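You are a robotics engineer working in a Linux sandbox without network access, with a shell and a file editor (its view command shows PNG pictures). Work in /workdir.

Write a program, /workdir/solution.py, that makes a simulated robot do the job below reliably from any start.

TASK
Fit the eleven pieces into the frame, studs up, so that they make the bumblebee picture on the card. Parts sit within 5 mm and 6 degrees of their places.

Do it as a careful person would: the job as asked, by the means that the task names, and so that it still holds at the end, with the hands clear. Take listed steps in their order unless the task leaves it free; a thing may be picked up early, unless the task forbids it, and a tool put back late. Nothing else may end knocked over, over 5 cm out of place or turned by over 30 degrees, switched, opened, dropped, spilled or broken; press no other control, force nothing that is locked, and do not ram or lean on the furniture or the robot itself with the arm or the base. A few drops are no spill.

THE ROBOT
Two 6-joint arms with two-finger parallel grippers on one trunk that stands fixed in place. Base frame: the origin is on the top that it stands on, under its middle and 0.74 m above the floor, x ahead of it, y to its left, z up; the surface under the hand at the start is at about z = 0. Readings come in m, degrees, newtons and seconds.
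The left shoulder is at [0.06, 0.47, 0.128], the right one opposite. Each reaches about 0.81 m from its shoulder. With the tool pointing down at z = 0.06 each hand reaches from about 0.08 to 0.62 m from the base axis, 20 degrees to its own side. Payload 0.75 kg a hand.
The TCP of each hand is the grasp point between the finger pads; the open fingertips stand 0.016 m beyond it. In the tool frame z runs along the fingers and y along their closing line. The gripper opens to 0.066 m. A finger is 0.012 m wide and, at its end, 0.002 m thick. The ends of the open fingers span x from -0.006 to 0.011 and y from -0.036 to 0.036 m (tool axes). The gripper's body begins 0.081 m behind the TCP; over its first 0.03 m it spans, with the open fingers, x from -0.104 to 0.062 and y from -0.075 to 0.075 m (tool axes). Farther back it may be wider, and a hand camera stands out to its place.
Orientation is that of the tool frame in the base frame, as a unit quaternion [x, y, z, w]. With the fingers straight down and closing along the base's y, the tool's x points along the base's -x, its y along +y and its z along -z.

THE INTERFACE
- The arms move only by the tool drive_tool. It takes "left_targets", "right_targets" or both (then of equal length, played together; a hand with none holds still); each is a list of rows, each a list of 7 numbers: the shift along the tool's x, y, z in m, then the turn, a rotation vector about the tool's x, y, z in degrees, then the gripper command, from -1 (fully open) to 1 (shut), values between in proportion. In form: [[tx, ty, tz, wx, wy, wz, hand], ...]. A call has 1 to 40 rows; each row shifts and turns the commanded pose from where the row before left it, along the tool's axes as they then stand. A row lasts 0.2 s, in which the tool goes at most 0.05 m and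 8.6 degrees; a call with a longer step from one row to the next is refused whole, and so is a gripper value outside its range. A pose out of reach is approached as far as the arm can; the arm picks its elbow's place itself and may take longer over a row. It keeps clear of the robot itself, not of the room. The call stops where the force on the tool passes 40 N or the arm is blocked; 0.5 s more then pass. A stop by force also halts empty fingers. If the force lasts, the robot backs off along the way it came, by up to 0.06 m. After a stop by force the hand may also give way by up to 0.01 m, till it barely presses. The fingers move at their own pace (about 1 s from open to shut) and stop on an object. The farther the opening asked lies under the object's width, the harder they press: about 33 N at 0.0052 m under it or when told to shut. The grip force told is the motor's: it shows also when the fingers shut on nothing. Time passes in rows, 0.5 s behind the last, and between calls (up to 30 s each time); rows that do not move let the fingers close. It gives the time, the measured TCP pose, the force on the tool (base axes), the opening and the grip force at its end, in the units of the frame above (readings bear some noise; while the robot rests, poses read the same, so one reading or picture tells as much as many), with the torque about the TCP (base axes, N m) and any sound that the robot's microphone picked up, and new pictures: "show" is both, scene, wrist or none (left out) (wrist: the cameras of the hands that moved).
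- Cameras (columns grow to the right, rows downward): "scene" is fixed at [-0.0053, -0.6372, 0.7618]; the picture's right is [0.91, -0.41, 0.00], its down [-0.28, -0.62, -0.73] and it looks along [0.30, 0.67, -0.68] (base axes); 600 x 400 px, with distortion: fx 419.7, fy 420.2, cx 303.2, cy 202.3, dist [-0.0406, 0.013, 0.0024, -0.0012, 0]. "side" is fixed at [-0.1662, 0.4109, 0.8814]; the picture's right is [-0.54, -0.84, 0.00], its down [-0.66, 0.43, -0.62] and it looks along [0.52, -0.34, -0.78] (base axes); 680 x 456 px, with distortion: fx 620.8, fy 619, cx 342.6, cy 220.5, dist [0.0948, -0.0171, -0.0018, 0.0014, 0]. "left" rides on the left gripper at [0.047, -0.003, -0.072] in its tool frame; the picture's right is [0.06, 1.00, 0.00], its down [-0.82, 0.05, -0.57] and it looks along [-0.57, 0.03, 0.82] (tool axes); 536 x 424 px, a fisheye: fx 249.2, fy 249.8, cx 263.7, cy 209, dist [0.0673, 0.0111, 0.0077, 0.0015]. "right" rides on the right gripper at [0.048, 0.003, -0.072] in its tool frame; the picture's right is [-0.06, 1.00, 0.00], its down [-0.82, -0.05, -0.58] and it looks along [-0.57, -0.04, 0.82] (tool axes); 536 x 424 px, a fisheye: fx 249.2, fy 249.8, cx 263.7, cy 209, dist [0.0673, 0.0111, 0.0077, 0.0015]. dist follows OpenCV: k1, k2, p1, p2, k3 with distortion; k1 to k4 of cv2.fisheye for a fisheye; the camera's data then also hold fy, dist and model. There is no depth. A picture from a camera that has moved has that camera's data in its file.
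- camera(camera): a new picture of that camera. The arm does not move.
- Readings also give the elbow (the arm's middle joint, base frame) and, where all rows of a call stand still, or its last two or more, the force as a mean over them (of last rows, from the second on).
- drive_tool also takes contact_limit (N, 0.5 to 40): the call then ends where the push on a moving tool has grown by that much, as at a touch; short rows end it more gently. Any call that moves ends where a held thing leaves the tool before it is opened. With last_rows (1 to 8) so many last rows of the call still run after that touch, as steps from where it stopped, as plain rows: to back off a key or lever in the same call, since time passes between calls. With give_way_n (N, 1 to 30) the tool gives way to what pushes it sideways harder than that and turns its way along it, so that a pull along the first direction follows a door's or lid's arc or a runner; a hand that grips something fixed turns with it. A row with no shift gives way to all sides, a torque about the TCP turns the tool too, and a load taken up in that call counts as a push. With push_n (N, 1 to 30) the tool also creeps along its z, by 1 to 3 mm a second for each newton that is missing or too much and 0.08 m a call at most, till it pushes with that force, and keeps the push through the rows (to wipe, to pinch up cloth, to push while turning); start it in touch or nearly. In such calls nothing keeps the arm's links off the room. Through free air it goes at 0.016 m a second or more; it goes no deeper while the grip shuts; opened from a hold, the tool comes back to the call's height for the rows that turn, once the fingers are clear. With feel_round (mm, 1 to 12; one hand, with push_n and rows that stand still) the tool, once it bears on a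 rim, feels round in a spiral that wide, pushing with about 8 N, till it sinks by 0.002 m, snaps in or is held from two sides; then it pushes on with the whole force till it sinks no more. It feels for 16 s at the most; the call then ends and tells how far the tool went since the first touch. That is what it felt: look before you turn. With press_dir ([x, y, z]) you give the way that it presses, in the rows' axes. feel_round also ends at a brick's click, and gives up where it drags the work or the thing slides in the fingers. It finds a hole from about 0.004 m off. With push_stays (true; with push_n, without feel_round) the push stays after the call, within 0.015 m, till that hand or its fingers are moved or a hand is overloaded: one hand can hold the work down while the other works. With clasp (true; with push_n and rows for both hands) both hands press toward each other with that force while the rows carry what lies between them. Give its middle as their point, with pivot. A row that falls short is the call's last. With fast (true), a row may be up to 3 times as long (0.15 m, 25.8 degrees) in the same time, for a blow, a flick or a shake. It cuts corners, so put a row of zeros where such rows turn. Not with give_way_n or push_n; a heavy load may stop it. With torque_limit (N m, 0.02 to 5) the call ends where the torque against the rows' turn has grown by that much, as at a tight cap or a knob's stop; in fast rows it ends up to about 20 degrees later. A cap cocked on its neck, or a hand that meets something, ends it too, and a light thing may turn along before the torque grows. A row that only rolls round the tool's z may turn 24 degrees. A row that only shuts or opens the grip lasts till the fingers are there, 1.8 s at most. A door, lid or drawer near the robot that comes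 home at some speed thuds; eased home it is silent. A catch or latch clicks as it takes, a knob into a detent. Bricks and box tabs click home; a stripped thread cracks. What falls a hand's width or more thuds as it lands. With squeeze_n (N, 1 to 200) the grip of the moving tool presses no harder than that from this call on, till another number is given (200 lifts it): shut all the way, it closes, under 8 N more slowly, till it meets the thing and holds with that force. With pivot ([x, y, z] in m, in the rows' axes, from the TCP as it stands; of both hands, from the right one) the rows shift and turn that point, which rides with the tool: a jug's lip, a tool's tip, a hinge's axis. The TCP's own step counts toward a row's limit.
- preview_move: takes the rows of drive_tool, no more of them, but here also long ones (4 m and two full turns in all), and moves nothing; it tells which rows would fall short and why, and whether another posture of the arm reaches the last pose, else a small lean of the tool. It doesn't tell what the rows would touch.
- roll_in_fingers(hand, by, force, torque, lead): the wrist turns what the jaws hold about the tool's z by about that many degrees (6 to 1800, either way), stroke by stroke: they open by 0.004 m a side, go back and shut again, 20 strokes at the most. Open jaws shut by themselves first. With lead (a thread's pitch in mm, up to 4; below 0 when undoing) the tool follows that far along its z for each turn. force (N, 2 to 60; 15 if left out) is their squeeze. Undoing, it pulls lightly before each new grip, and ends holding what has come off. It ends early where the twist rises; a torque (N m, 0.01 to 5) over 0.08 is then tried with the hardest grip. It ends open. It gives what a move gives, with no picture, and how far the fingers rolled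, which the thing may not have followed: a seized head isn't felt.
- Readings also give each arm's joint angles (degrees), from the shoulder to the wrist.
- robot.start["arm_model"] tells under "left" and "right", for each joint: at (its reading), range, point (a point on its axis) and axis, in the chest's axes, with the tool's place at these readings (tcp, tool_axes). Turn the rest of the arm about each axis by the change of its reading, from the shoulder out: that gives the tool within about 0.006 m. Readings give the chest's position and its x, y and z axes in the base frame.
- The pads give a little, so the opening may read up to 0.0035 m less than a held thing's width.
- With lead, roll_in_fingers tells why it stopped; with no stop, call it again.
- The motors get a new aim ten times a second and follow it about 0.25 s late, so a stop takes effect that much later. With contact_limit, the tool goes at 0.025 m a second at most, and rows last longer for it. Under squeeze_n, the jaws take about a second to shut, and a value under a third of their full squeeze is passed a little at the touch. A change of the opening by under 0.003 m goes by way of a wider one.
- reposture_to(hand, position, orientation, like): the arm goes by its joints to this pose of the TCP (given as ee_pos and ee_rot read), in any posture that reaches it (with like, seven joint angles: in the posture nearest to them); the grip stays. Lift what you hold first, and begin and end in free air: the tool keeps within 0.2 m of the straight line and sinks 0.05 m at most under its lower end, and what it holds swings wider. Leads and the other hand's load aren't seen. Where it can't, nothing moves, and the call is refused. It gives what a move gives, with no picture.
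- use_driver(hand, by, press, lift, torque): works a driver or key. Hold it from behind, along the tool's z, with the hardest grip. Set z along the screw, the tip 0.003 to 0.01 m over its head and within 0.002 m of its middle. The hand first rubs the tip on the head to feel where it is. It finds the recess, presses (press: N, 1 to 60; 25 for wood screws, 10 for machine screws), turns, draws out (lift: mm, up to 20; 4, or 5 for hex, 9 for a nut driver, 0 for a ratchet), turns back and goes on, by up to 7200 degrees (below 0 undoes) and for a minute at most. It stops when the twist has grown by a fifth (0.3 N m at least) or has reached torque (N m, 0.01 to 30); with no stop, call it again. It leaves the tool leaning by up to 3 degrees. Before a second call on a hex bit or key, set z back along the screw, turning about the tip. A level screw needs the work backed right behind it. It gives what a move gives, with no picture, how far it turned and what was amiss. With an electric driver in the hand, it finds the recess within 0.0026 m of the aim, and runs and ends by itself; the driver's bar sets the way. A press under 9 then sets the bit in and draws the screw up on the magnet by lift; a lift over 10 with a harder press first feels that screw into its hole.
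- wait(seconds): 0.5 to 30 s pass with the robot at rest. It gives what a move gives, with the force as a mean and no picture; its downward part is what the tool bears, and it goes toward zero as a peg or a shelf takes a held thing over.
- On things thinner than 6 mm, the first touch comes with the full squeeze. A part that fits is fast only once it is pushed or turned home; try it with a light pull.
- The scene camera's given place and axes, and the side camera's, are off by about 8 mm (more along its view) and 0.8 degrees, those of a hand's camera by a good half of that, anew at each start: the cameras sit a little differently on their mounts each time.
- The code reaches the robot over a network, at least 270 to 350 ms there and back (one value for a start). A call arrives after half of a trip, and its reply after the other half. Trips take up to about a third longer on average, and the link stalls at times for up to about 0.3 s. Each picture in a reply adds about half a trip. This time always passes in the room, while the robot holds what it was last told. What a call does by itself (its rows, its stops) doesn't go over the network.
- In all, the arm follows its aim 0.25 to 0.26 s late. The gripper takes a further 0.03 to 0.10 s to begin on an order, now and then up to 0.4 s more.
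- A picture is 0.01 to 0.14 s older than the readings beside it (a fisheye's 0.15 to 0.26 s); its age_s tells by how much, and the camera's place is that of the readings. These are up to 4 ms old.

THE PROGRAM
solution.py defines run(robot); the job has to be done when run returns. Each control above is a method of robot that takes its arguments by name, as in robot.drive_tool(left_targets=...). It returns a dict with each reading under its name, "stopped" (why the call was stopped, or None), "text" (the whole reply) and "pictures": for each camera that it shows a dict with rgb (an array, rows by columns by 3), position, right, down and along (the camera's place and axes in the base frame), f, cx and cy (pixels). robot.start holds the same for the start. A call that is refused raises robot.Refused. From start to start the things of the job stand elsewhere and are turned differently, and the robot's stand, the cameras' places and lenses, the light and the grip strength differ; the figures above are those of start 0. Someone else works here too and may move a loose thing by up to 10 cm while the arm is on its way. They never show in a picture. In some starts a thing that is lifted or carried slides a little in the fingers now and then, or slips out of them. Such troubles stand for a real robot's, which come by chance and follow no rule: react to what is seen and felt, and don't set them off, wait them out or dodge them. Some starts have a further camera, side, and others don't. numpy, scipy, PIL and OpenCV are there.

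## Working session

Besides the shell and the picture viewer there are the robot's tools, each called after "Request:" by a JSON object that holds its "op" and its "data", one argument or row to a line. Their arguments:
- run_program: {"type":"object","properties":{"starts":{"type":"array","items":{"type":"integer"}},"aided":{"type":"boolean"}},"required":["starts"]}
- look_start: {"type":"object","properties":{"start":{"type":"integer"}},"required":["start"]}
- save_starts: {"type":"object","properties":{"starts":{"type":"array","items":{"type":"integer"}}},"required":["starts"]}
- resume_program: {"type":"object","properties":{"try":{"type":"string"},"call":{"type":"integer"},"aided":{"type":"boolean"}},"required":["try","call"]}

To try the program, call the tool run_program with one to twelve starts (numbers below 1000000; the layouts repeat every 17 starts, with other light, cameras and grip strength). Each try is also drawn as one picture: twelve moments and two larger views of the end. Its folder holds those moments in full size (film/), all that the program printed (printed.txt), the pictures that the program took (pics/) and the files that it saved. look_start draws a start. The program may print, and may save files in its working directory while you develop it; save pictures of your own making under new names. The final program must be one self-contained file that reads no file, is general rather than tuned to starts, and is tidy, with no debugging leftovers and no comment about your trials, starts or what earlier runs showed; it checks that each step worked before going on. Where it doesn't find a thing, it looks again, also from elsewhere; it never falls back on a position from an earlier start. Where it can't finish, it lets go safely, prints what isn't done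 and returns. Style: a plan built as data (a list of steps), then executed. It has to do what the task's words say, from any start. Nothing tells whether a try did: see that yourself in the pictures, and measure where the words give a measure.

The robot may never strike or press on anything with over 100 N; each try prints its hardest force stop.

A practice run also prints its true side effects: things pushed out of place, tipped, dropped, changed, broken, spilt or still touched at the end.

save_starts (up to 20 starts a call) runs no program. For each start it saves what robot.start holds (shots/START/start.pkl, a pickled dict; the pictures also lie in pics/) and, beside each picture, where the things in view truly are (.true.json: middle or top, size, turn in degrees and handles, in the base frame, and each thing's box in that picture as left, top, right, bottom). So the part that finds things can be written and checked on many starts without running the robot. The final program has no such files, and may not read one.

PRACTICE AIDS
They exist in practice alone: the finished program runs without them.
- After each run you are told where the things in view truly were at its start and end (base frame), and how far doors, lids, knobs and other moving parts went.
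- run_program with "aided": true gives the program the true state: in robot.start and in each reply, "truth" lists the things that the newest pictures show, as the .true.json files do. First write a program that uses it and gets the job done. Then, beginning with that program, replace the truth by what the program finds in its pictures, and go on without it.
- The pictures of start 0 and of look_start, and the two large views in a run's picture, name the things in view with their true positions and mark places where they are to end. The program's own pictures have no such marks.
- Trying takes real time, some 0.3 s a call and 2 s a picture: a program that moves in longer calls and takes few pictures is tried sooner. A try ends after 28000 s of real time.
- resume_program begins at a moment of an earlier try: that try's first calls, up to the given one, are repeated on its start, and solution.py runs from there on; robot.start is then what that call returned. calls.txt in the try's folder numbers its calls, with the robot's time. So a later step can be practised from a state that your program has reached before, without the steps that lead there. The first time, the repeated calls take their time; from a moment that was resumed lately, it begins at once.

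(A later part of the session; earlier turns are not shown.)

```bash
cd /workdir && cat src/70_plan.py src/80_job.py
```

```text
# ---------------------------------------------------------------- choosing grasps and ways

GRASP_DEPTH = 5.0
PICK_ROOM, TIGHT_ROOM = 9.0, 4.0        # how far each finger stands off the piece, as a rule and at the least
NEARLY_SHUT = 2.0                       # the opening for nudging
LOOKOUT = 60.0                          # fingertips above the grasp, for looking and travelling
LONGEST = 578.0                         # from shoulder to wrist
JOINT_LOW, JOINT_HIGH = np.array([[-165, -90, 30, -110, 22, -166], [165, 66, 165, 110, 120, 166]]) * DEG
SETTING_DOWN = 5.0                      # the cost of a stop on the way, where the piece is gripped anew
FINGER_CORNERS = np.array([(x, y, -z) for z in (0, 4, 8, 16, 28) for x in (-5 - 0.36 * z, 0, 5 + 0.17 * z)
                           for y in (0.1 * z, 1.3 + 0.53 * z)])
GRIPPER_CORNERS = np.array([*itertools.product((-107, -25, 59), (-75, 0, 75), (-97, -128)), (0, -45, -30), (0, 45, -30),
                            (-50, 0, -215), (50, 0, -215), (0, -50, -215), (0, 50, -215)], float)


class Grip(NamedTuple):
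    arm: Arm
    grasp: np.ndarray           # the hand's pose in the piece's axes
    width: float
    opening: float
    rest: np.ndarray | None     # where the piece is set down if it does not go straight home


def finger_points(tips, openings):
    right = FINGER_CORNERS + np.multiply.outer(openings, Y / 2)[..., None, :]
    return apply(tips, np.concatenate([right, right * [1, -1, 1]], -2))


def list_grasps(shape):
    """All ways to pinch a piece: the hand's poses in the piece's axes, the widths, and how awkward they are."""
    grasps = []
    for axis in (0, 1):
        lines = np.pad(np.moveaxis(shape.cells, axis, 1), ((0, 1), (1, 1))).astype(int)
        runs = [set(zip(np.flatnonzero(np.diff(line) > 0), np.flatnonzero(np.diff(line) < 0))) for line in lines]
        for k, (start, end) in ((k, run) for k, line in enumerate(runs) for run in line if run[1] - run[0] <= 2):
            for along in (k + 0.5, k + 1) if (start, end) in runs[k + 1] else (k + 0.5,):
                spot = np.array([(start + end) / 2, along])[::1 - 2 * axis] * CELL - shape.half
                lever = (spot - shape.studs.mean(0))[1 - axis]
                leans = (0, -12, 12) if end - start == 1 else (0,)
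                for flip, tilt, lean in itertools.product((0, np.pi), range(-30, 31, 10), leans):
                    place = flat(*spot, BODY - GRASP_DEPTH, flip + (1 - axis) * np.pi / 2) @ DOWN
                    cost = (lever / 16) ** 2 + (tilt / 24) ** 2 + (min(tilt, 0) / 24) ** 2 + abs(lean) / 2
                    grasps.append((place @ about(X, lean * DEG) @ about(Y, tilt * DEG), (end - start) * CELL - 2 * INSET, cost))
    return map(np.array, zip(*grasps))


def within_reach(arm, tips):
    """The same poses, drawn toward the shoulder as far as the arm's length demands."""
    wrist = (tips @ inverse(HAND) - arm.shoulder)[..., :3, 3]
    excess = 1 - np.sqrt(LONGEST ** 2 - wrist[..., 2:] ** 2) / norm(wrist[..., :2])[..., None]
    return pose(-wrist * [1, 1, 0] * np.maximum(excess, 0)) @ tips


class Planner:
    def __init__(self, scene, arms):
        self.scene, self.arms = scene, arms

    def clearance(self, tips):
        """How far the gripper keeps from the card, the mast and the arms' feet."""
        points = apply(tips, GRIPPER_CORNERS)
        gaps = [norm(points[..., :2]) - 55] + [norm((points - arm.shoulder[:3, 3])[..., :2]) - 90 for arm in self.arms]
        if self.scene.card.place is not None:
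            gaps.append(self.scene.card.shape.gap(apply(inverse(self.scene.card.place), points)))
        return np.min(gaps, (0, -1))

    def allowed(self, arm, tips):
        joints = arm.solve(tips) - arm.error
        return ((joints > JOINT_LOW) & (joints < JOINT_HIGH)).all(-1)

    def strain(self, arm, tips):
        """The cost of working at each of these poses; infinite where the arm cannot."""
        stretch = arm.stretch(raised(tips, 15))
        costs = np.where(stretch < LONGEST, np.maximum((stretch - 500) / 50, 0) ** 2, np.inf)
        near, above = tips[stretch < LONGEST], within_reach(arm, raised(tips[stretch < LONGEST], LOOKOUT))
        if len(near):
            room = np.minimum(self.clearance(near), self.clearance(above))
            fine = self.allowed(arm, near) & self.allowed(arm, above) & (room > 0)
            costs[stretch < LONGEST] += np.where(fine, np.maximum((30 - room) / 8, 0) ** 2, np.inf)
        return costs

    def gap(self, points, piece):
        """How far points keep from the frame and all other pieces, studs included."""
        gaps = np.full(points.shape[:-1], 50.0)
        for body in self.scene.known():
            near = norm(points - apply(body.world(), body.shape.middle)) < body.shape.radius + 15
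            if body is not piece and near.any():
                local = apply(inverse(body.world()), points[near]) - STUD * Z
                gaps[near] = np.minimum(gaps[near], body.shape.gap(local))
        return gaps

    def finger_gap(self, piece, tips, openings):
        return self.gap(finger_points(tips, openings), piece).min(-1)

    def release_height(self, piece, tips, widths):
        """How far above these poses the fingers must stay to open without meeting anything."""
        lifts = np.arange(0, 14.1, 0.5)
        heights = np.full(len(tips), lifts[-1])
        for lift in lifts[::-1]:
            gaps = [self.finger_gap(piece, raised(tips, lift), widths + room) for room in (0, 2 * TIGHT_ROOM)]
            heights[np.minimum(*gaps) > 1.2] = lift
        return heights

    def room_to_lie(self, piece, places):
        return self.gap(apply(places, piece.shape.underside[::3]) + 14 * Z, piece).min(-1)

    def rests(self, piece):
        """Poses where the piece could be set down, level and clear of everything."""
        spots = spots_within((90, -250), (430, 250), 10)
        places = (pose(np.insert(spots, 2, 0, 1))[:, None] @ about(Z, np.arange(0, 360, 30) * DEG)).reshape(-1, 4, 4)
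        outline = apply(places, piece.shape.underside[::3])
        beyond = (np.abs(apply(inverse(self.scene.board.place), outline)[..., :2]) - BOARD).max(-1)
        on_board = beyond.max(1) < -BOARD_RIM - 8
        clear = (self.room_to_lie(piece, places) > 14) & (norm(outline[..., :2]).min(1) > 75)
        return (pose(np.outer(on_board, BOARD_TOP * Z)) @ places)[clear & (on_board | (beyond.min(1) > 8))]

    def nearest_rest(self, arm, piece, grasp):
        rests = self.rests(piece)
        costs = self.strain(arm, rests @ grasp) + norm((rests - piece.world())[:, :2, 3]) / 100
        if not np.isfinite(costs).any():
            raise Trouble(f"there is no room to set the {piece.name} down")
        return rests[costs.argmin()]

    def choose_grip(self, piece, shunned):
        """The best grip, or None. It takes the piece home if it serves well at both ends, else to a rest on the way."""
        grasps, widths, costs = list_grasps(piece.shape)
        source, home = piece.world(), self.scene.home(piece)
        openings = widths + 2 * np.array([[PICK_ROOM], [TIGHT_ROOM]])
        gaps = np.array([self.finger_gap(piece, source @ grasps, opening) for opening in openings])
        crowding = np.where(gaps > 0.5, np.maximum(3 - gaps, 0), np.inf) + [[0], [5]]
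        picking = costs + crowding.min(0)
        for grasp in shunned:
            picking += 1.5 * (norm((grasps - grasp)[:, :3, 3]) < 1) * (grasps[:, :3, 0] @ grasp[:3, 0] > 0.7)
        fitting = costs + self.release_height(piece, home @ grasps, widths) / 6 + 50 * (np.abs(grasps[:, 2, 1]) > 0.1)
        first = np.array([picking + self.strain(arm, source @ grasps) for arm in self.arms])
        last = np.array([fitting + 2 * self.strain(arm, home @ grasps) for arm in self.arms])
        totals, rests = (first + last - costs)[None], []
        if totals.min() > first.min() + last.min() + SETTING_DOWN:
            rests = self.rests(piece)
            stopping = np.stack([self.strain(arm, rests[:, None] @ grasps) for arm in self.arms], 1)
            onward = (stopping + last).min((1, 2)) + SETTING_DOWN
            totals = np.r_[totals, first + stopping + onward[:, None, None]]
        if not np.isfinite(totals.min()):
            return None
        stop, arm, k = np.unravel_index(totals.argmin(), totals.shape)
        return Grip(self.arms[arm], grasps[k], widths[k], openings[crowding[:, k].argmin(), k], [None, *rests][stop])

    def choose_nudge(self, piece):
        """An arm, a pose beside the piece for its shut fingers, and the stroke that shoves the piece toward home."""
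        place, home, options = piece.world(), self.scene.home(piece), []
        for (edge, inward), arm in itertools.product(piece.shape.sides(), self.arms):
            spot, bearing = apply(place, edge), np.arctan2(*(place[:2, :3] @ inward)[::-1])
            course, outward = about(Z, bearing)[:3, 0], (spot - arm.shoulder[:3, 3]) * [1, 1, 0]
            gain = min((apply(home, edge) - spot) @ course, 25)
            if gain > 1:
                depths, tilts, flips = np.mgrid[3:14:2, 0:31:15, -90:91:180].reshape(3, -1)
                turns = about(np.cross(outward, Z) / norm(outward), tilts * DEG) @ about(Z, bearing + flips * DEG) @ DOWN
                starts, stroke = pose(spot - 14 * course - np.outer(depths, Z)) @ turns, (gain + 11.5) * course
                gaps = [self.finger_gap(piece, pose(share * stroke) @ starts, NEARLY_SHUT) for share in (0, 0.5, 1)]
                own = piece.shape.gap(apply(inverse(place), finger_points(starts, NEARLY_SHUT))).min(1)
                costs = self.strain(arm, starts) + tilts / 15 + np.abs(depths - 6) / 4 - gain
                costs[(np.min(gaps, 0) < 1.2) | (own < 1.5)] = np.inf
                options.append((costs.min(), arm, starts[costs.argmin()], stroke))
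        cost, *nudge = min(options, key=lambda option: option[0], default=(np.inf,))
        if not np.isfinite(cost):
            raise Trouble(f"no hand can grip or nudge the {piece.name} where it lies")
        return nudge

    def route(self, arm, goal):
        """Poses from the hand's place to the goal, swinging about the shoulder and drawn in where that is safer."""
        ends = np.array([arm.to_polar(arm.tip()), arm.to_polar(goal)])
        rolls = np.array([arm.read[5], arm.solve(goal)[5]])
        ends[:, 5] = rolls + wrap(ends[:, 5] - rolls)
        best = None
        for radius in (700, 520, 450, 380, 300):
            inner = np.minimum(ends, [np.inf, radius, np.inf, np.inf, np.inf, np.inf])
            corners, polar = [ends[0], *inner, ends[1]], [ends[0]]
            for a, b in zip(corners, corners[1:]):
                pace = [32 / max(a[1], b[1]), 32, 32, 6 * DEG, 6 * DEG, 7 * DEG]
                polar += list(np.linspace(a, b, int(np.ceil(np.abs((b - a) / pace).max())) + 1)[1:])
            tips = within_reach(arm, arm.from_polar(np.array(polar)))
            room = np.minimum(self.clearance(tips), 30) - 100 * ~self.allowed(arm, tips)
            shortfall = np.maximum(min(room[0], room[-1]) - 4 - room, 0).sum()
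            if best is None or shortfall < best[0]:
                best = shortfall, tips
        return best[1][1:]

    def entry(self, piece, home):
        """The pose beside its home at which a piece sinks past its neighbours with most room."""
        shifts = np.insert(np.mgrid[-9:9.1:0.33, -9:9.1:0.33].reshape(2, -1).T, 2, 0, 1)
        outline = piece.shape.edges[piece.shape.edges[:, 2] < 2][:, :3] * [1, 1, 0] + (RIM + STUD - FLOOR + 4) * Z
        room = self.gap(apply(home, outline + shifts[:, None]), piece).min(1)
        best = (np.minimum(room, 3.5) - 0.05 * norm(shifts)).argmax()
        return home @ pose(shifts[best]), room[best]


# ---------------------------------------------------------------- doing the job

# Fingertips for looking over the table (x, y toward the arm's own side, z) and the hand's tilt in degrees.
SURVEY_VIEWS = [(170, 300, 270, -12), (290, 280, 270, 2), (410, 320, 240, 14), (300, 90, 220, 12)]
FURTHER_VIEWS = [(520, 330, 170, 20), (430, 110, 170, 22), (170, 90, 200, 0), (110, 250, 170, -15), (330, 480, 220, 0)]
PARKED = (260, 450, 200, 0)
# Tolerances of a move: sideways, height, tilt and yaw.
ROUGH = np.array([2.0, 2.0, 1.5 * DEG, 1.5 * DEG])
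GRIPPING = np.array([1.2, 0.8, 1.2 * DEG, 1.2 * DEG])
FITTING = np.array([0.7, 1.2, 0.8 * DEG, 0.5 * DEG])
# How far a piece may lie from its home (shift, turn) while later ones can still push it there, and in the end.
MEANWHILE, FINALLY = (5.5, 5 * DEG), (4.3, 5 * DEG)
# Heights of a piece's underside over the frame's floor: above the other pieces, and between them but above the rim.
HOVER, SLIDE = BODY + STUD + 4, 12.5
OFF_THE_RIM = 1.2
ATTEMPTS = 12


def view_pose(arm, x, y, z, tilt_deg):
    return pose((x, np.copysign(y, arm.shoulder[1, 3]), z), (0, -tilt_deg * DEG, 0)) @ DOWN


def succeeds(action, *arguments):
    try:
        action(*arguments)
    except Trouble as trouble:
        print(f"Trouble: {trouble}.")
        return False
    return True


class Job:
    def __init__(self, robot):
        self.arms = [Arm(robot, side) for side in ("right", "left")]
        self.scene = Scene()
        self.planner = Planner(self.scene, self.arms)
        self.parked = set()
        self.attempts = {}      # left for each piece whose turn has come
        self.shunned = {piece: [] for piece in self.scene.pieces.values()}

    # ---- moving and looking

    def rise(self, arm):
        """Straight up to travelling height, the first bit with care."""
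        start = arm.tip()
        height = BOARD_TOP + BODY - GRASP_DEPTH + LOOKOUT - start[2, 3]
        if height > 25:
            arm.reach(within_reach(arm, raised(start, 20)), ROUGH, tries=1)
        if height > 8:
            arm.follow(within_reach(arm, raised(start, height))[None])

    def move(self, arm, goal, opening):
        self.rise(arm)
        arm.opening = opening
        arm.follow(self.planner.route(arm, within_reach(arm, goal)))

    def park(self, arm):
        if arm not in self.parked:
            self.move(arm, view_pose(arm, *PARKED), WIDEST)
            self.parked.add(arm)

    def travel(self, arm, goal, opening):
        for other in self.arms:
            if other is not arm:
                self.park(other)
        self.parked.discard(arm)
        self.move(arm, goal, opening)

    def look(self, arm, *wanted):
        seen = self.scene.observe(arm, wanted)
        for body in wanted:
            if body not in seen:
                raise Trouble(f"the {body.name} does not show")

    def locate(self, body):
        """Looks for a body, first where it was last, then from one viewpoint after another."""
        views = [(arm, view_pose(arm, *view)) for arm in self.arms for view in SURVEY_VIEWS + FURTHER_VIEWS]
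        if body.place is not None:
            x, y = body.world()[:2, 3]
            close = [(arm, pose((x + ahead, y, z), (0, -tilt * DEG, 0)) @ DOWN)
                     for ahead, z, tilt in ((30, 130, 10), (-30, 110, 20)) for arm in self.arms
                     if arm.stretch(pose((x, y, 130)) @ DOWN) < LONGEST + 80]
            views.sort(key=lambda view: norm(view[1][:2, 3] - (x, y)))
            views = sorted(close, key=lambda view: view[0] in self.parked) + views
        for arm, tip in views:
            tip = within_reach(arm, tip)
            if self.planner.allowed(arm, tip) and self.planner.clearance(tip) > 20:
                self.travel(arm, tip, WIDEST)
                if body in self.scene.observe(arm, [body]):
                    return
        raise Trouble(f"the {body.name} is nowhere to be seen")

    def look_again(self, arm, piece, planned):
        """Makes sure that the piece still lies about where a plan has it."""
        self.look(arm, piece)
        change = between(planned, piece.world())
        if norm(change[:3]) > 15 or norm(change[3:]) > 8 * DEG:
            raise Trouble(f"the {piece.name} is not where it was seen before")

    # ---- handling one piece

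    def pick(self, piece, grip):
        arm, planned = grip.arm, piece.world()
        self.travel(arm, raised(planned @ grip.grasp, LOOKOUT), grip.opening)
        for height, tolerances, tries in ((15, ROUGH, 2), (0, GRIPPING, 4)):
            self.look_again(arm, piece, planned)
            tip = piece.world() @ grip.grasp
            if self.planner.finger_gap(piece, tip, grip.opening) < -0.5:
                raise Trouble(f"the fingers have no room beside the {piece.name}")
            arm.reach(raised(tip, height), tolerances, tries=tries)
        arm.grip(0)
        if not grip.width - 6 < arm.width < grip.width + 3:
            raise Trouble(f"the fingers missed the {piece.name}")
        piece.attach(arm.hand, HELD)
        self.rise(arm)
        self.look(arm, piece)

    def steer(self, arm, piece, goal, tolerances):
        """Brings the held piece to a pose in the frame's axes, checking by eye."""
        frame = self.scene.frame
        for _ in range(3):
            arm.reach(frame.place @ goal, tolerances, piece.place)
            before = frame.place
            self.look(arm, piece, frame)
            if norm((frame.place - before)[:2, 3]) > 15:
                raise Trouble("the frame has moved")
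            if np.all(np.abs(between(frame.place @ goal, piece.world())) < 1.4 * np.repeat(tolerances, [2, 1, 2, 1])):
                return

    def insert(self, piece, grip):
        """Sinks the piece beside its neighbours, slides it up to them and lowers it as far as the fingers allow."""
        arm, scene, frame, shape = grip.arm, self.scene, self.scene.frame, piece.shape
        at_rim = np.sign(shape.home[:2]) * (np.abs(shape.home[:2]) + shape.half > INNER - 2)
        aim = pose(shape.home - np.r_[OFF_THE_RIM * at_rim, 0])
        for _ in range(3):
            above = raised(frame.place @ aim @ inverse(piece.place), LOOKOUT)
            self.travel(arm, above, 0)
            self.look(arm, piece, frame)
            if norm((frame.place @ aim @ inverse(piece.place) - above)[:2, 3]) < 20:
                break
        for _ in range(5):
            entry, room = self.planner.entry(piece, frame.place @ aim)
            entry = inverse(frame.place) @ entry
            self.steer(arm, piece, raised(entry, HOVER), FITTING * [np.clip(room / 2.5, 0.5, 1.5), 1, 1, 1])
            arm.reach(frame.place @ raised(entry, SLIDE), ROUGH * [1, 0.7, 1, 1], piece.place, 2)
            if room < 2 or scene.footprint(piece)[1] > BODY - 1:
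                self.look(arm, piece, frame)
                if scene.footprint(piece)[1] > BODY - 1:
                    continue
            self.steer(arm, piece, raised(aim, SLIDE), FITTING)
            if scene.footprint(piece)[0] > -0.3:
                continue
            tip = frame.place @ aim @ inverse(piece.place)
            level = min(max(self.planner.release_height(piece, tip[None], grip.width)[0], 1), SLIDE)
            if level < SLIDE - 3:
                arm.reach(frame.place @ raised(aim, level), ROUGH, piece.place, 2)
            if scene.footprint(piece)[1] < level + 4:
                return self.release(arm, piece, scene.home(piece)[2, 3])
        raise Trouble(f"the {piece.name} does not go in")

    def set_down(self, piece, grip, rest=None):
        arm = grip.arm
        if rest is None:
            rest = self.planner.nearest_rest(arm, piece, grip.grasp)
        self.travel(arm, raised(rest @ grip.grasp, LOOKOUT), 0)
        self.scene.observe(arm)
        if self.planner.room_to_lie(piece, rest) < 3:
            raise Trouble(f"something is in the way of the {piece.name}")
        for height in (10, 1):
            arm.reach(raised(rest @ grip.grasp, height), ROUGH, tries=2)
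        self.release(arm, piece, rest[2, 3])

    def release(self, arm, piece, foot):
        """Opens the fingers and lifts them clear. The piece is taken to lie below where it hung, at the height of foot."""
        if piece.parent is arm.hand:
            place = piece.world()
            piece.parent, piece.place, piece.doubt = None, flat(*place[:2, 3], foot, heading(place)), LYING
        self.scene.unsure.add(piece)
        if arm.opening == 0:
            arm.grip(arm.width + 2 * TIGHT_ROOM + 1)
        self.rise(arm)

    def give_up(self, piece, grip):
        """Frees the hand: a piece that it still holds is set down in a clear spot."""
        arm = grip.arm
        if arm.holds():
            succeeds(arm.grip, 0)
        for _ in range(3):
            if piece.parent is arm.hand and arm.holds():
                succeeds(self.set_down, piece, grip)
        self.release(arm, piece, BOARD_TOP)

    def carry(self, piece, grip):
        """Takes the piece one stage on: home, or to a rest where it can be gripped better."""
        try:
            self.pick(piece, grip)
            if grip.rest is None:
                self.insert(piece, grip)
            else:
                self.set_down(piece, grip, grip.rest)
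        except Trouble:
            self.shunned[piece].append(grip.grasp)
            self.give_up(piece, grip)
            raise
        self.scene.observe(grip.arm, [piece])

    def nudge(self, piece):
        arm, start, stroke = self.planner.choose_nudge(piece)
        planned = piece.world()
        self.travel(arm, raised(start, LOOKOUT), WIDEST)
        self.look_again(arm, piece, planned)
        start = pose((piece.world() - planned)[:3, 3]) @ start
        self.scene.unsure.add(piece)
        arm.grip(NEARLY_SHUT)
        for tip in (raised(start, 15), start, pose(stroke) @ start, pose(0.7 * stroke) @ start):
            arm.reach(tip, GRIPPING, tries=2)
        self.rise(arm)

    def advance(self, piece, limits):
        """Looks for the piece if need be, and does the next thing that brings it nearer to its home."""
        for body in (piece, self.scene.frame):
            if body in self.scene.unsure:
                self.locate(body)
        if not self.seated(piece, limits):
            grip = self.planner.choose_grip(piece, self.shunned[piece])
            if grip:
                self.carry(piece, grip)
            else:
                self.nudge(piece)

    def seated(self, piece, limits):
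        if piece in self.scene.unsure or piece.parent is not self.scene.frame:
            return False
        return norm((piece.place[:3, 3] - piece.shape.home)[:2]) < limits[0] and abs(heading(piece.place)) < limits[1]

    def settle(self, limits):
        """Works on the pieces whose turn has come, the topmost first, till all are seated or given up."""
        scene = self.scene
        while wrong := [piece for piece, left in self.attempts.items() if left and not self.seated(piece, limits)]:
            piece = max(wrong, key=lambda piece: np.inf if piece in scene.unsure else piece.world()[2, 3])
            self.attempts[piece] -= 1
            if not succeeds(self.advance, piece, limits):
                scene.unsure |= {piece, scene.frame}

    # ---- the steps of the plan

    def wake(self):
        for arm in self.arms:
            succeeds(arm.take_command)

    def survey(self):
        """Looks over the table with both hands, finds how their cameras sit, and maps what lies there."""
        shots = []
        for arm in self.arms:
            pictures = []
            for views in (SURVEY_VIEWS, FURTHER_VIEWS[2:]):
                for view in views:
                    self.travel(arm, view_pose(arm, *view), WIDEST)
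                    pictures.append(arm.photograph())
                mount, quality = fit_mount(pictures, arm.camera.place)
                if quality > 0.7:
                    break
            else:
                raise Trouble(f"the {arm.side} camera does not show its fingers")
            arm.camera.place = mount
            shots += [(arm, picture) for picture in pictures]
        self.scene.survey(self.arms, shots)

    def find_missing(self):
        for body in self.scene.bodies:
            if body.place is None:
                succeeds(self.locate, body)
        if self.scene.frame.place is None:
            raise Trouble("there is no frame to fill")

    def fit_in(self, letter):
        self.attempts[self.scene.pieces[letter]] = ATTEMPTS
        self.settle(MEANWHILE)

    def inspect(self):
        """Looks at every piece once more and puts right what is not in its place."""
        self.scene.unsure |= set(self.attempts)
        self.attempts = dict.fromkeys(self.attempts, ATTEMPTS // 3)
        self.settle(FINALLY)

    def clear_away(self):
        for arm in self.arms:
            if not succeeds(self.park, arm):
                succeeds(self.park, arm)

    def report(self):
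        wrong = [piece.name for piece in self.scene.pieces.values() if not self.seated(piece, FINALLY)]
        print(f"Not done: not seen in place: {', '.join(wrong)}." if wrong else "All eleven pieces lie in their places.")


# In this order every piece can be slid up to its neighbours from a free side.
PLAN = [(Job.wake,), (Job.survey,), (Job.find_missing,), *((Job.fit_in, letter) for letter in "NPOBMTGLSCH"),
        (Job.inspect,)]


def run(robot):
    job = Job(robot)
    for step, *arguments in PLAN:
        if not any(succeeds(step, job, *arguments) for _ in range(2)):
            break
    job.clear_away()
    job.report()
```

```bash
cd /workdir && cat tracer.py wrap.py dev.py replay.py digest.py build.py
```

```text
"""development wrapper: runs src with logging and optional staged drops"""
from dev import *
import dev, traceback, os
LOG=[]; TR={}; STATE={'t':0}; FAULTS={}
def K(b): return LET.get(b.name[:-6],'F')
def say(*a): print('%6.1f'%STATE['t'],*a,file=STATE['out'],flush=True)
_call=Arm.call
def call(a,control,**k):
    r=_call(a,control,**k); STATE['t']=r.get('time',STATE['t']); STATE['reply']=r
    if r.get('sound'): say('    sound',r['sound'])
    return r
Arm.call=call
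_photo=Arm.photograph
def photograph(a):
    p=_photo(a); r=STATE['reply']; STATE['picture']=p; p.counts={}
    p.truth=truth_places(r.get('truth') or []); TR.update(p.truth); STATE['n']=STATE.get('n',0)+1
    S=STATE['job'].scene
    LOG.append(dict(tag='pic',n=STATE['n'],side=a.side,pic=p.data,read=p.read,width=a.width,truth=p.truth,raw=r.get('truth'),error=a.error,cov=a.covariance,last=a.last_seen,mount=a.camera.place,card=S.card.place,board=S.board.place,unsure=[K(b) for b in S.unsure],
        bodies={K(b):(b.place,b.doubt,'hand' if b.parent is a.hand else 'F' if b.parent is S.frame else None) for b in S.bodies}))
    return p
Arm.photograph=photograph
_fit=dev.fit
def fit_(picture,camera,bodies,*a):
    c=_fit(picture,camera,bodies,*a)
    if camera.parent: picture.counts=dict(zip(bodies,c))
    return c
dev.fit=fit_
_obs=Scene.observe
def observe(S,a,wanted=()):
    t=time.time(); e0=a.tip(); LOG_n=len(LOG); seen=_obs(S,a,wanted); p=STATE['picture']; LOG[LOG_n]['wanted']=[K(b) for b in wanted]
    txt=' '.join('%s%s%d/%d'%(K(b),'' if b in seen else '!',c[1],c[0]) for b,c in p.counts.items() if c[0]>0)
    extra=''
    for b in wanted:
        if b is not S.frame and b in seen and S.frame.place is not None:
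            off=between(S.home(b),b.world()); off[3:]/=DEG
            if norm(off[:2])<40:
                extra+=' off %s'%off.round(1)
                if K(b) in p.truth and 'F' in TR: o=between(TR['F']@pose(b.shape.home),p.truth[K(b)]); extra+=' true %s'%np.r_[o[:3],o[5]/DEG].round(1)
            if b.parent is a.hand and 'grasp' in STATE: o=between(STATE['grasp'],inverse(b.place)); o[3:]/=DEG; extra+=' held %s'%o.round(1)
        elif b not in seen: extra+=' MISSING %s'%K(b)+(' true %s'%show(p.truth[K(b)]).round(0) if K(b) in p.truth else '')
    say('  look#%d'%STATE['n'],a.side[0],txt,'hand moved %s'%(a.tip()-e0)[:3,3].round(1),extra,'%.1fs'%(time.time()-t))
    try:
        os.makedirs('ov',exist_ok=True); cv2.imwrite('ov/%03d.jpg'%STATE['n'],overlay(p,a.camera,[b for b in S.known() if b in p.counts or b in wanted],1.2,text='#%d '%STATE['n']+txt))
    except Exception as e: say('overlay',e)
    return seen
Scene.observe=observe
_shift=Arm.shift_joints
def shift(a,change,**k):
    b,c0=a.read,a.command; d=_shift(a,change,**k); STATE['shifts']=STATE.get('shifts',0)+1
    LOG.append(dict(tag='shift',side=a.side,before=b,c0=c0,change=change,after=a.read,c1=a.command,force=STATE['reply'][a.side+'_contact_force'],width=a.width)); return d
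Arm.shift_joints=shift
_reach=Arm.reach
def reach(a,goal,tol,rider=np.eye(4),tries=4):
    n=STATE.get('shifts',0); _reach(a,goal,tol,rider,tries); o=between(pose(goal[:3,3]),a.tip()@rider@inverse(goal)@pose(goal[:3,3])); o[3:]/=DEG
    say('    reach z%.0f: %d steps, miss %s'%(goal[2,3],STATE.get('shifts',0)-n,o.round(1)))
Arm.reach=reach
_choose=Planner.choose_grip
def choose(P,piece,shunned):
    G=_choose(P,piece,shunned)
    if G is None: say('NOGRIP',K(piece),show(piece.world()).round(0)); return G
    g=STATE['grasp']=G.grasp; STATE['piece']=piece; tip=(piece.world()@g)[None]
    say('PLAN',K(piece),G.arm.side,'w%d'%G.width,'at',g[:2,3],'tilt %.0f lean %.0f'%(np.arcsin(g[2,0])/DEG,np.arcsin(g[2,1])/DEG),'cost %.1f'%P.strain(G.arm,tip)[0],'open %d card %.0f from'%(G.opening,P.clearance(tip)[0]),show(piece.world()).round(0),'home' if G.rest is None else show(G.rest))
    return G
Planner.choose_grip=choose
_cn=Planner.choose_nudge
def cn(P,piece):
    arm,start,stroke=_cn(P,piece); say('NUDGE',K(piece),arm.side,'start in piece',(inverse(piece.world())@start)[:3,3].round(1),'slant %.0f'%show(start)[4],'stroke',stroke.round(1)); return arm,start,stroke
Planner.choose_nudge=cn
_entry=Planner.entry
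def entry(P,piece,home):
    e,room=_entry(P,piece,home); say('    entry',between(home,e)[:2].round(1),'room %.1f'%room); return e,room
Planner.entry=entry
_grip=Arm.grip
def grip(a,o): _grip(a,o); say('    grip %.0f -> %.1f'%(o,a.width),STATE['reply'].get(a.side+'_gripper_force'))
Arm.grip=grip
def tinit(s,m): Exception.__init__(s,m); say('TROUBLE',m)
Trouble.__init__=tinit
_J=Job.__init__
def jinit(j,robot): _J(j,robot); STATE['job']=j
Job.__init__=jinit
_insp=Job.inspect
def inspect(j): say('INSPECT'); _insp(j)
# ---- staged drops: FAULTS[letter] = ('route', share) | ('at', dx, dy, z, yaw)
def let_fall(a,commands=None):
    a.opening=min(a.width+5,WIDEST); a.drive(commands if commands is not None else [a.command]*3); a.opening=0.001; a.drive([a.command]); a.opening=0
    raise Trouble('staged drop')
_follow=Arm.follow
def follow(a,tips):
    p=STATE.get('piece'); f=p and p.parent is a.hand and len(tips)>3 and FAULTS.get(K(p))
    if f and f[0]=='route':
        del FAULTS[K(p)]; C=[g-a.friction.lag(g,0) for g in a.solve(tips)-a.error]; n=max(1,min(len(C)-2,int(f[1]*len(C))))
        a.drive(C[:n]); let_fall(a,C[n:n+3])
    _follow(a,tips)
Arm.follow=follow
_steer=Job.steer
def steer(j,a,p,goal,tol):
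    f=FAULTS.get(K(p))
    if f and f[0]=='at':
        del FAULTS[K(p)]; _steer(j,a,p,pose(p.shape.home)@flat(f[1],f[2],max(f[3],HOVER),f[4]*DEG),ROUGH)
        if f[3]<HOVER: a.reach(j.scene.home(p)@flat(f[1],f[2],f[3],f[4]*DEG),ROUGH,p.place,2)
        let_fall(a)
    _steer(j,a,p,goal,tol)
Job.steer=steer
def main(robot,plan=None,faults=None):
    STATE['out']=open('trace.txt','w'); LOG.append(dict(tag='start',start=robot.start))
    if plan is not None: PLAN[:]=plan
    PLAN[:]=[(inspect,) if s[0] is _insp else s for s in PLAN]
    if faults: FAULTS.update(faults(int(os.getcwd().split('start')[-1]))); say('FAULTS',FAULTS)
    try: dev.run(robot)
    except Exception: traceback.print_exc(file=sys.stdout)
    finally:
        pickle.dump(LOG,open('log.pkl','wb')); j=STATE['job']; S=j.scene
        print('t=%.0f'%STATE['t'],'pics',STATE.get('n'))
        say('END',*['%s%s'%(k,np.r_[between(pose(p.shape.home),p.place)[:3],heading(p.place)/DEG].round(1)) for k,p in S.pieces.items() if p.parent is S.frame])
import sys; sys.path.insert(0,'/workdir')
import tracer, numpy as np
def faults(start):
    r=np.random.default_rng(start); F={}
    a,b,c,d=r.permutation(list('POBMTGLSC'))[:4]
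    F[a]=('route',round(r.uniform(.3,.95),2))
    F[b]=('at',*r.uniform(-25,25,2).round(),60,round(r.uniform(-8,8)))
    F[c]=('at',*r.uniform(-7,7,2).round(),22,round(r.uniform(-3,3)))
    if start%2: F['H']=('at',-round(r.uniform(2,7)),round(r.uniform(0,6)),12.5,0)
    return F
def run(robot):
    tracer.main(robot,faults=faults)
import glob, glob as _g, pickle, sys, time
for _f in sorted(_g.glob('/workdir/src/*.py')): exec(compile(open(_f).read(),_f,'exec'))
from mont import mont
np.set_printoptions(precision=2,suppress=True,linewidth=200)
def overlay(pic,camera,bodies,scale=1.5,crop=None,text=None):
    I=cv2.resize(pic.data['rgb'][...,::-1],None,fx=scale,fy=scale,interpolation=cv2.INTER_CUBIC).copy()
    e=find_edges(pic,camera,bodies,0) if bodies else None
    if e is not None:
        M=[inverse(camera.world())@b.world() for b in bodies]
        P=np.array([apply(M[o],l) for o,l in zip(e['owner'],e['local'])]); u=pic.project(P)
        d=np.abs(((e['pixels']-u)*e['normals']).sum(1))
        for p,w,dd in zip(u,e['weights'],d): cv2.circle(I,tuple(np.rint(((p+.5)*scale-.5)*8).astype(int)),8,(0,255,0) if w>0 and dd<1 else (255,0,255),-1,cv2.LINE_AA,3)
    if crop: I=I[int(crop[1]*scale):int(crop[3]*scale),int(crop[0]*scale):int(crop[2]*scale)].copy()
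    if text: cv2.putText(I,text,(5,I.shape[0]-8),0,.55,(0,255,255),1,cv2.LINE_AA)
    return I
LET={v:k for k,v in NAMES.items()}
SHAPES={k:PieceShape(k) for k in NAMES}; SHAPES['F']=FrameShape(); SHAPES['board']=BoardShape(); SHAPES['card']=CardShape()
def truth_places(truth):
    out={}
    for t in truth:
        n=t['name'].replace(' mosaic piece','')
        k=LET.get(n) or {'mosaic frame':'F','grey project board':'board','picture card':'card'}.get(n)
        if k:
            c=np.array(t['centre'])*1e3
            out[k]=flat(c[0],c[1],t['foot_top_z'][0]*1e3 if k not in('board','card') else 0,t['yaw']*DEG)
            if k=='card': out[k]=out[k]@pose((0,-98,0))
    return out
def slant(M): return np.arccos(np.clip(np.abs(M[...,2,2]),0,1))
def show(T): return np.r_[T[:3,3],heading(T)/DEG,slant(T)/DEG]
from dev import *
import os
def KK(b): return LET.get(b.name[:-6],'F')
def load(run): return pickle.load(open(f'/workdir/runs/{run}/log.pkl','rb'))
def restore(log,n):
    """scene, arm and picture as they were just before look n"""
    e=[e for e in log if e['tag']=='pic' and e['n']==n][0]
    class R: start=log[0]['start']
    a=Arm(R,e['side']); a.read=e['read']; a.error=e['error']; a.covariance=e['cov']; a.last_seen=e['last']; a.camera.place=e['mount']; a.width=e['width']; a.hand.place=a.tip()
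    S=Scene(); S.card.place=e['card']; S.board.place=e['board']
    for b in S.bodies:
        b.place,b.doubt,par=e['bodies'][KK(b)]; b.parent={'hand':a.hand,'F':S.frame,None:None}[par]
    S.unsure={b for b in S.bodies if KK(b) in e.get('unsure','')}
    def photo():
        p=S.picture=Picture(e['pic'],e['read'],e['width']); p.truth=e['truth']; return p
    a.photograph=photo
    return S,a,e
def relook(log,n,wanted=None):
    S,a,e=restore(log,n); W=[b for b in S.bodies if KK(b) in (wanted or e.get('wanted',[]))]
    seen=S.observe(a,W); return S,a,S.picture,seen
if __name__=='__main__':
    log=load(sys.argv[1]); ims=[]
    for n in map(int,sys.argv[3:]):
        S,a,p,seen=relook(log,n); ims.append(overlay(p,a.camera,S.known(),float(sys.argv[2]),text=str(n)+' '+''.join(map(KK,seen))))
    mont(ims,min(len(ims),max(1,int(3/float(sys.argv[2])))),'view/a.png')
"""one line per carried piece"""
import re,sys,glob,numpy as np
np.set_printoptions(precision=1,suppress=True,linewidth=200)
V=lambda s: np.array(s.split(),float)
for f in sorted(glob.glob('runs/%s*/trace.txt'%sys.argv[1])):
    print(f[5:-10]); blocks=re.split(r'\n(?= *[\d.]+ PLAN)','\n'+open(f).read())[1:]
    for b in blocks:
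        h=re.match(r' *([\d.]+) PLAN (\w) (\w)\w* w(\d+) at \[(.*?)\] tilt (\S+) lean (\S+) cost (\S+).*\] (home|\[.*)',b)
        t=[float(x) for x in re.findall(r'^ *([\d.]+) ',b,re.M)]
        held=np.array([V(x) for x in re.findall(r'held \[(.*?)\]',b)]).reshape(-1,6)
        offs=[(V(m[0]),m[1]) for m in re.findall(r' off \[(.*?)\](.*)',b)]
        hh=[o for o,r in offs if 'held' in r]; ss=[o for o,r in offs if 'held' not in r]
        tr=re.findall('TROUBLE (.*)',b); slide=np.abs(held-held[0]).max(0) if len(held) else np.zeros(6)
        jump=(ss[0]-hh[-1])[[0,1,5]] if hh and ss else np.zeros(3)
        odd=tr or slide.max()>2.5 or np.abs(jump).max()>2 or t[-1]-t[0]>85 or h[9]!='home'
        if odd or len(sys.argv)>2:
            print('  %4.0f %s %s w%s t%s l%s c%s %s %3.0fs looks %d slide %s last z%s jump %s end %s %s'%(t[0],h[2],h[3],h[4],h[6],h[7],h[8],'' if h[9]=='home' else 'REST',t[-1]-t[0],b.count('look#'),slide[[0,2,4]],hh[-1][2] if hh else '',jump,ss[0][[0,1,2,5]] if ss else '','; '.join(x[:60] for x in dict.fromkeys(tr))))
import glob,sys
s='\n\n\n'.join(open(f).read().strip('\n') for f in sorted(glob.glob('/workdir/src/*.py')))+'\n'
open(sys.argv[1] if len(sys.argv)>1 else '/workdir/solution.py','w').write(s); print(s.count('\n'),'lines')
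```

```bash
cd /workdir && export OMP_NUM_THREADS=1 OPENBLAS_NUM_THREADS=1 && grep -n -E "FAULTS|PLAN|TROUBLE|NUDGE|NOGRIP|INSPECT|sound|END" runs/011_start32/trace.txt | cut -c1-210 | head -90
```

```text
1:   0.0 FAULTS {np.str_('O'): ('route', 0.93), np.str_('S'): ('at', np.float64(23.0), np.float64(9.0), 60, 5), np.str_('T'): ('at', np.float64(-1.0), np.float64(-3.0), 22, 0)}
2:  28.5 PLAN N left w23 at [  0. -12.] tilt 10 lean 0 cost 0.0 open 41 card 156 from [247. 209.   8.   4.   0.] home
21:  93.2 PLAN P left w47 at [0. 0.] tilt -0 lean 0 cost 0.0 open 65 card 154 from [346. 196.   8. 180.   0.] home
29: 117.3 TROUBLE the left arm did not get there: stopped in row 5 (left hand): the held thing left the tool; the commanded pose is now the measured one
32: 122.7 PLAN P left w47 at [0. 0.] tilt -0 lean 0 cost 0.0 open 65 card 125 from [361. 179.  10. 164.   0.] home
59: 186.4 PLAN O right w47 at [0. 0.] tilt 30 lean 0 cost 0.0 open 65 card 122 from [ 354. -228.    9.  -90.    0.] home
67: 218.9 TROUBLE staged drop
70: 223.9 PLAN O left w47 at [0. 0.] tilt 20 lean 0 cost 0.1 open 65 card 114 from [401.  11.  17. 107.   0.] home
89: 275.2 PLAN B left w47 at [-12.   0.] tilt 30 lean 0 cost 0.0 open 65 card 109 from [310. 338.  10. -56.   0.] home
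108: 329.9 PLAN M left w47 at [-12.   0.] tilt 30 lean 0 cost 0.9 open 65 card 23 from [ 527.  280.    1. -140.    0.] home
129: 393.6 PLAN T right w23 at [0. 0.] tilt -20 lean 0 cost 0.0 open 41 card 39 from [ 440. -240.    8.  164.    0.] home
141: 437.6 TROUBLE staged drop
153: 493.6 NOGRIP T [384. -25.   9.  94.   0.]
154: 493.6 NUDGE T right start in piece [-36.   25.5  11. ] slant 0 stroke [17.2  1.1  0. ]
156: 501.1 TROUBLE the straight piece does not show
166: 552.9 NOGRIP T [384. -25.   9.  94.   0.]
167: 552.9 NUDGE T right start in piece [-36.   25.5  11. ] slant 0 stroke [17.4  1.1  0. ]
169: 559.5 TROUBLE the straight piece does not show
179: 611.7 NOGRIP T [384. -25.   9.  94.   0.]
180: 611.7 NUDGE T right start in piece [-36.   25.5  11. ] slant 0 stroke [17.5  1.1  0. ]
182: 619.5 TROUBLE the straight piece does not show
205: 740.9 TROUBLE the straight piece is nowhere to be seen
215: 788.1 NOGRIP T [383. -25.   9.  93.   0.]
216: 788.1 NUDGE T right start in piece [-36.   25.5  11. ] slant 0 stroke [18.8  1.   0. ]
218: 794.7 TROUBLE the straight piece does not show
228: 846.6 NOGRIP T [383. -25.  10.  93.   0.]
229: 846.6 NUDGE T right start in piece [-36.   25.5  11. ] slant 0 stroke [18.6  1.   0. ]
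231: 853.2 TROUBLE the straight piece does not show
241: 905.4 NOGRIP T [384. -25.  10.  93.   0.]
242: 905.4 NUDGE T right start in piece [-36.   25.5   9. ] slant 0 stroke [18.5  1.   0. ]
244: 912.0 TROUBLE the straight piece does not show
254: 964.4 NOGRIP T [384. -26.  10.  93.   0.]
255: 964.4 NUDGE T right start in piece [-36.1  25.5   9. ] slant 0 stroke [18.5  1.   0. ]
257: 971.4 TROUBLE the straight piece does not show
267:1024.0 NOGRIP T [384. -26.  10.  93.   1.]
268:1024.0 NUDGE T right start in piece [-36.1  25.5   9. ] slant 0 stroke [18.4  1.1  0. ]
270:1030.8 TROUBLE the straight piece does not show
281:1092.9 NOGRIP T [384. -30.  10.  93.   1.]
282:1092.9 NUDGE T right start in piece [-36.1  25.5  11. ] slant 0 stroke [18.6  1.1  0. ]
284:1105.0 TROUBLE the straight piece does not show
294:1158.2 NOGRIP T [383. -27.  10.  93.   1.]
295:1158.2 NUDGE T right start in piece [-36.1  25.5   9. ] slant 0 stroke [18.7  1.1  0. ]
297:1165.0 TROUBLE the straight piece does not show
299:1169.7 PLAN G right w47 at [12.  0.] tilt 30 lean 0 cost 0.0 open 65 card 59 from [ 249. -338.   10.  111.    1.] home
328:1250.5 TROUBLE the right arm did not get there: stopped in row 7 (right hand): the force on the tool passed its limit at 41 N (the readings are from after the stop); the commanded pose is now the measured o
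336:1275.1 PLAN G left w47 at [24. 12.] tilt 10 lean 0 cost 0.6 open 65 card 48 from [238. -64.  10.  91.   0.] home
379:1421.5 PLAN L right w23 at [ 0. 24.] tilt 10 lean 0 cost 0.0 open 41 card 80 from [ 581. -352.   -0.  160.    0.] [240. -30.   9. 180.   0.]
383:1446.8 TROUBLE the large corner piece is not where it was seen before
387:1462.8 PLAN L right w23 at [24.  0.] tilt 20 lean 0 cost 0.5 open 41 card 116 from [ 635. -378.   -1.  160.    0.] [240. -30.   9. 180.   0.]
401:1513.7 PLAN L left w23 at [24.  0.] tilt 10 lean 0 cost 0.0 open 41 card 89 from [ 243.  -28.   10. -180.    0.] home
425:1593.5 PLAN S left w47 at [0. 0.] tilt 10 lean 0 cost 0.0 open 65 card 41 from [ 219.   52.   10. -180.    0.] home
433:1622.6 TROUBLE the left arm did not get there: stopped in row 19 (left hand): the held thing left the tool; the commanded pose is now the measured one
457:1746.4 TROUBLE the square piece is nowhere to be seen
480:1865.6 TROUBLE the square piece is nowhere to be seen
503:1984.8 TROUBLE the square piece is nowhere to be seen
526:2103.4 TROUBLE the square piece is nowhere to be seen
549:2224.6 TROUBLE the square piece is nowhere to be seen
572:2347.6 TROUBLE the square piece is nowhere to be seen
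595:2467.0 TROUBLE the square piece is nowhere to be seen
618:2585.0 TROUBLE the square piece is nowhere to be seen
641:2703.9 TROUBLE the square piece is nowhere to be seen
664:2823.1 TROUBLE the square piece is nowhere to be seen
687:2942.2 TROUBLE the square piece is nowhere to be seen
689:2947.4 PLAN C left w47 at [0. 0.] tilt 20 lean 0 cost 0.1 open 65 card 28 from [150.  56.   2.  -1.   1.] home
708:3010.9 PLAN H left w23 at [12. 24.] tilt -20 lean 0 cost 0.0 open 41 card 46 from [436. 261.  10.   3.   0.] home
736:3078.9 INSPECT
761:3213.7 TROUBLE the square piece is nowhere to be seen
784:3336.8 TROUBLE the square piece is nowhere to be seen
807:3457.9 TROUBLE the square piece is nowhere to be seen
830:3583.5 TROUBLE the square piece is nowhere to be seen
831:3585.6 END H[ 0.6 -0.4 -0.   1.6] C[ 1.1 -0.4  0.2 -1.1] L[-0.5 -2.  -0.3  0.5] G[ 0.3 -1.9  0.1  0.5] P[ 0.  -1.1  0.4  0.3] T[ 0.1 -0.2 -0.4 -0.2] O[ 0.6 -0.9 -0.   0.6] M[ 1.2  0.   0.4 -0.8] B[ 1.  -0.3
```

```bash
cd /workdir && grep -E "NUDGE|NOGRIP" runs/011_start*/trace.txt | cut -c1-170 | head -40; ls runs/011_start32 runs/011_start32/film; du -sh runs/011*; df -h /workdir | tail -1
```

```text
runs/011_start19/trace.txt:3221.8 NOGRIP N [379.  22.  18. 100.   0.]
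runs/011_start19/trace.txt:3221.8 NUDGE N right start in piece [-49.5 -12.   10.9] slant 15 stroke [-6.1 36.   0. ]
runs/011_start19/trace.txt:3258.9 NOGRIP N [381.  39.  18.  98.   0.]
runs/011_start19/trace.txt:3258.9 NUDGE N right start in piece [-49.5 -12.   11. ] slant 15 stroke [-4.6 32.4  0. ]
runs/011_start19/trace.txt:3302.4 NOGRIP N [383.  47.  18.  98.   0.]
runs/011_start19/trace.txt:3302.4 NUDGE N right start in piece [-49.5  12.   11.1] slant 15 stroke [-3.7 27.7  0. ]
runs/011_start19/trace.txt:3345.3 NOGRIP N [385.  60.  18.  96.   1.]
runs/011_start19/trace.txt:3345.3 NUDGE N left start in piece [-49.5  12.   11.1] slant 15 stroke [-1.7 15.6  0. ]
runs/011_start19/trace.txt:3952.0 NOGRIP N [383.  56.  19.  89.   1.]
runs/011_start19/trace.txt:3952.0 NUDGE N left start in piece [-49.5 -12.1  11.1] slant 15 stroke [ 0.4 17.4  0. ]
runs/011_start19/trace.txt:3987.0 NOGRIP N [378.  61.  19.  96.   1.]
runs/011_start19/trace.txt:3987.0 NUDGE N left start in piece [ 49.5 -12.1  10.9] slant 0 stroke [  1.3 -12.7   0. ]
runs/011_start19/trace.txt:4021.7 NOGRIP N [378.  60.  19.  95.   1.]
runs/011_start19/trace.txt:4021.7 NUDGE N left start in piece [-49.5  11.9   9.1] slant 15 stroke [-1.2 14.   0. ]
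runs/011_start19/trace.txt:4059.3 NOGRIP N [377.  59.  19.  91.   1.]
runs/011_start19/trace.txt:4059.3 NUDGE N left start in piece [-49.5  11.9   9. ] slant 15 stroke [-0.2 14.2  0. ]
runs/011_start19/trace.txt:4096.6 NOGRIP N [376.  59.  19.  90.   1.]
runs/011_start19/trace.txt:4096.6 NUDGE N left start in piece [-49.5  11.9   9. ] slant 15 stroke [-0.1 14.2  0. ]
runs/011_start19/trace.txt:6606.4 NOGRIP L [301.  60.  17.  95.   0.]
runs/011_start19/trace.txt:6606.4 NUDGE L left start in piece [-49.5  24.    9. ] slant 0 stroke [-1.5 16.9  0. ]
runs/011_start25/trace.txt:1174.8 NOGRIP S [298. -23.   5. 133.   0.]
runs/011_start25/trace.txt:1174.8 NUDGE S right start in piece [-37.5 -12.   13. ] slant 0 stroke [-9.7 10.4  0. ]
runs/011_start25/trace.txt:1395.3 NOGRIP S [298. -23.   5. 133.   0.]
runs/011_start25/trace.txt:1395.3 NUDGE S right start in piece [-37.5 -12.   13. ] slant 0 stroke [-9.7 10.4  0. ]
runs/011_start25/trace.txt:1610.7 NOGRIP S [298. -23.   6. 133.   0.]
runs/011_start25/trace.txt:1610.7 NUDGE S right start in piece [-37.5 -12.   13. ] slant 0 stroke [-9.7 10.4  0. ]
runs/011_start25/trace.txt:1698.1 NOGRIP S [298. -22.   6. 133.   0.]
runs/011_start25/trace.txt:1698.1 NUDGE S right start in piece [-37.5 -12.   13. ] slant 0 stroke [-9.7 10.4  0. ]
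runs/011_start32/trace.txt: 493.6 NOGRIP T [384. -25.   9.  94.   0.]
runs/011_start32/trace.txt: 493.6 NUDGE T right start in piece [-36.   25.5  11. ] slant 0 stroke [17.2  1.1  0. ]
runs/011_start32/trace.txt: 552.9 NOGRIP T [384. -25.   9.  94.   0.]
runs/011_start32/trace.txt: 552.9 NUDGE T right start in piece [-36.   25.5  11. ] slant 0 stroke [17.4  1.1  0. ]
runs/011_start32/trace.txt: 611.7 NOGRIP T [384. -25.   9.  94.   0.]
runs/011_start32/trace.txt: 611.7 NUDGE T right start in piece [-36.   25.5  11. ] slant 0 stroke [17.5  1.1  0. ]
runs/011_start32/trace.txt: 788.1 NOGRIP T [383. -25.   9.  93.   0.]
runs/011_start32/trace.txt: 788.1 NUDGE T right start in piece [-36.   25.5  11. ] slant 0 stroke [18.8  1.   0. ]
runs/011_start32/trace.txt: 846.6 NOGRIP T [383. -25.  10.  93.   0.]
runs/011_start32/trace.txt: 846.6 NUDGE T right start in piece [-36.   25.5  11. ] slant 0 stroke [18.6  1.   0. ]
runs/011_start32/trace.txt: 905.4 NOGRIP T [384. -25.  10.  93.   0.]
runs/011_start32/trace.txt: 905.4 NUDGE T right start in piece [-36.   25.5   9. ] slant 0 stroke [18.5  1.   0. ]
runs/011_start32:
calls.txt
film
film.png
log.pkl
ov
pics
printed.txt
solution.py
trace.txt

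runs/011_start32/film:
00_0s.png
01_92s.png
02_158s.png
03_309s.png
04_603s.png
05_929s.png
06_1147s.png
07_1570s.png
08_2145s.png
09_2791s.png
10_3094s.png
11_3586s.png
122M	runs/011_start17
1.9G	runs/011_start19
123M	runs/011_start24
335M	runs/011_start25
111M	runs/011_start26
121M	runs/011_start28
141M	runs/011_start29
420M	runs/011_start31
618M	runs/011_start32
/dev/vda        252G  7.1G   75G   9% /
```

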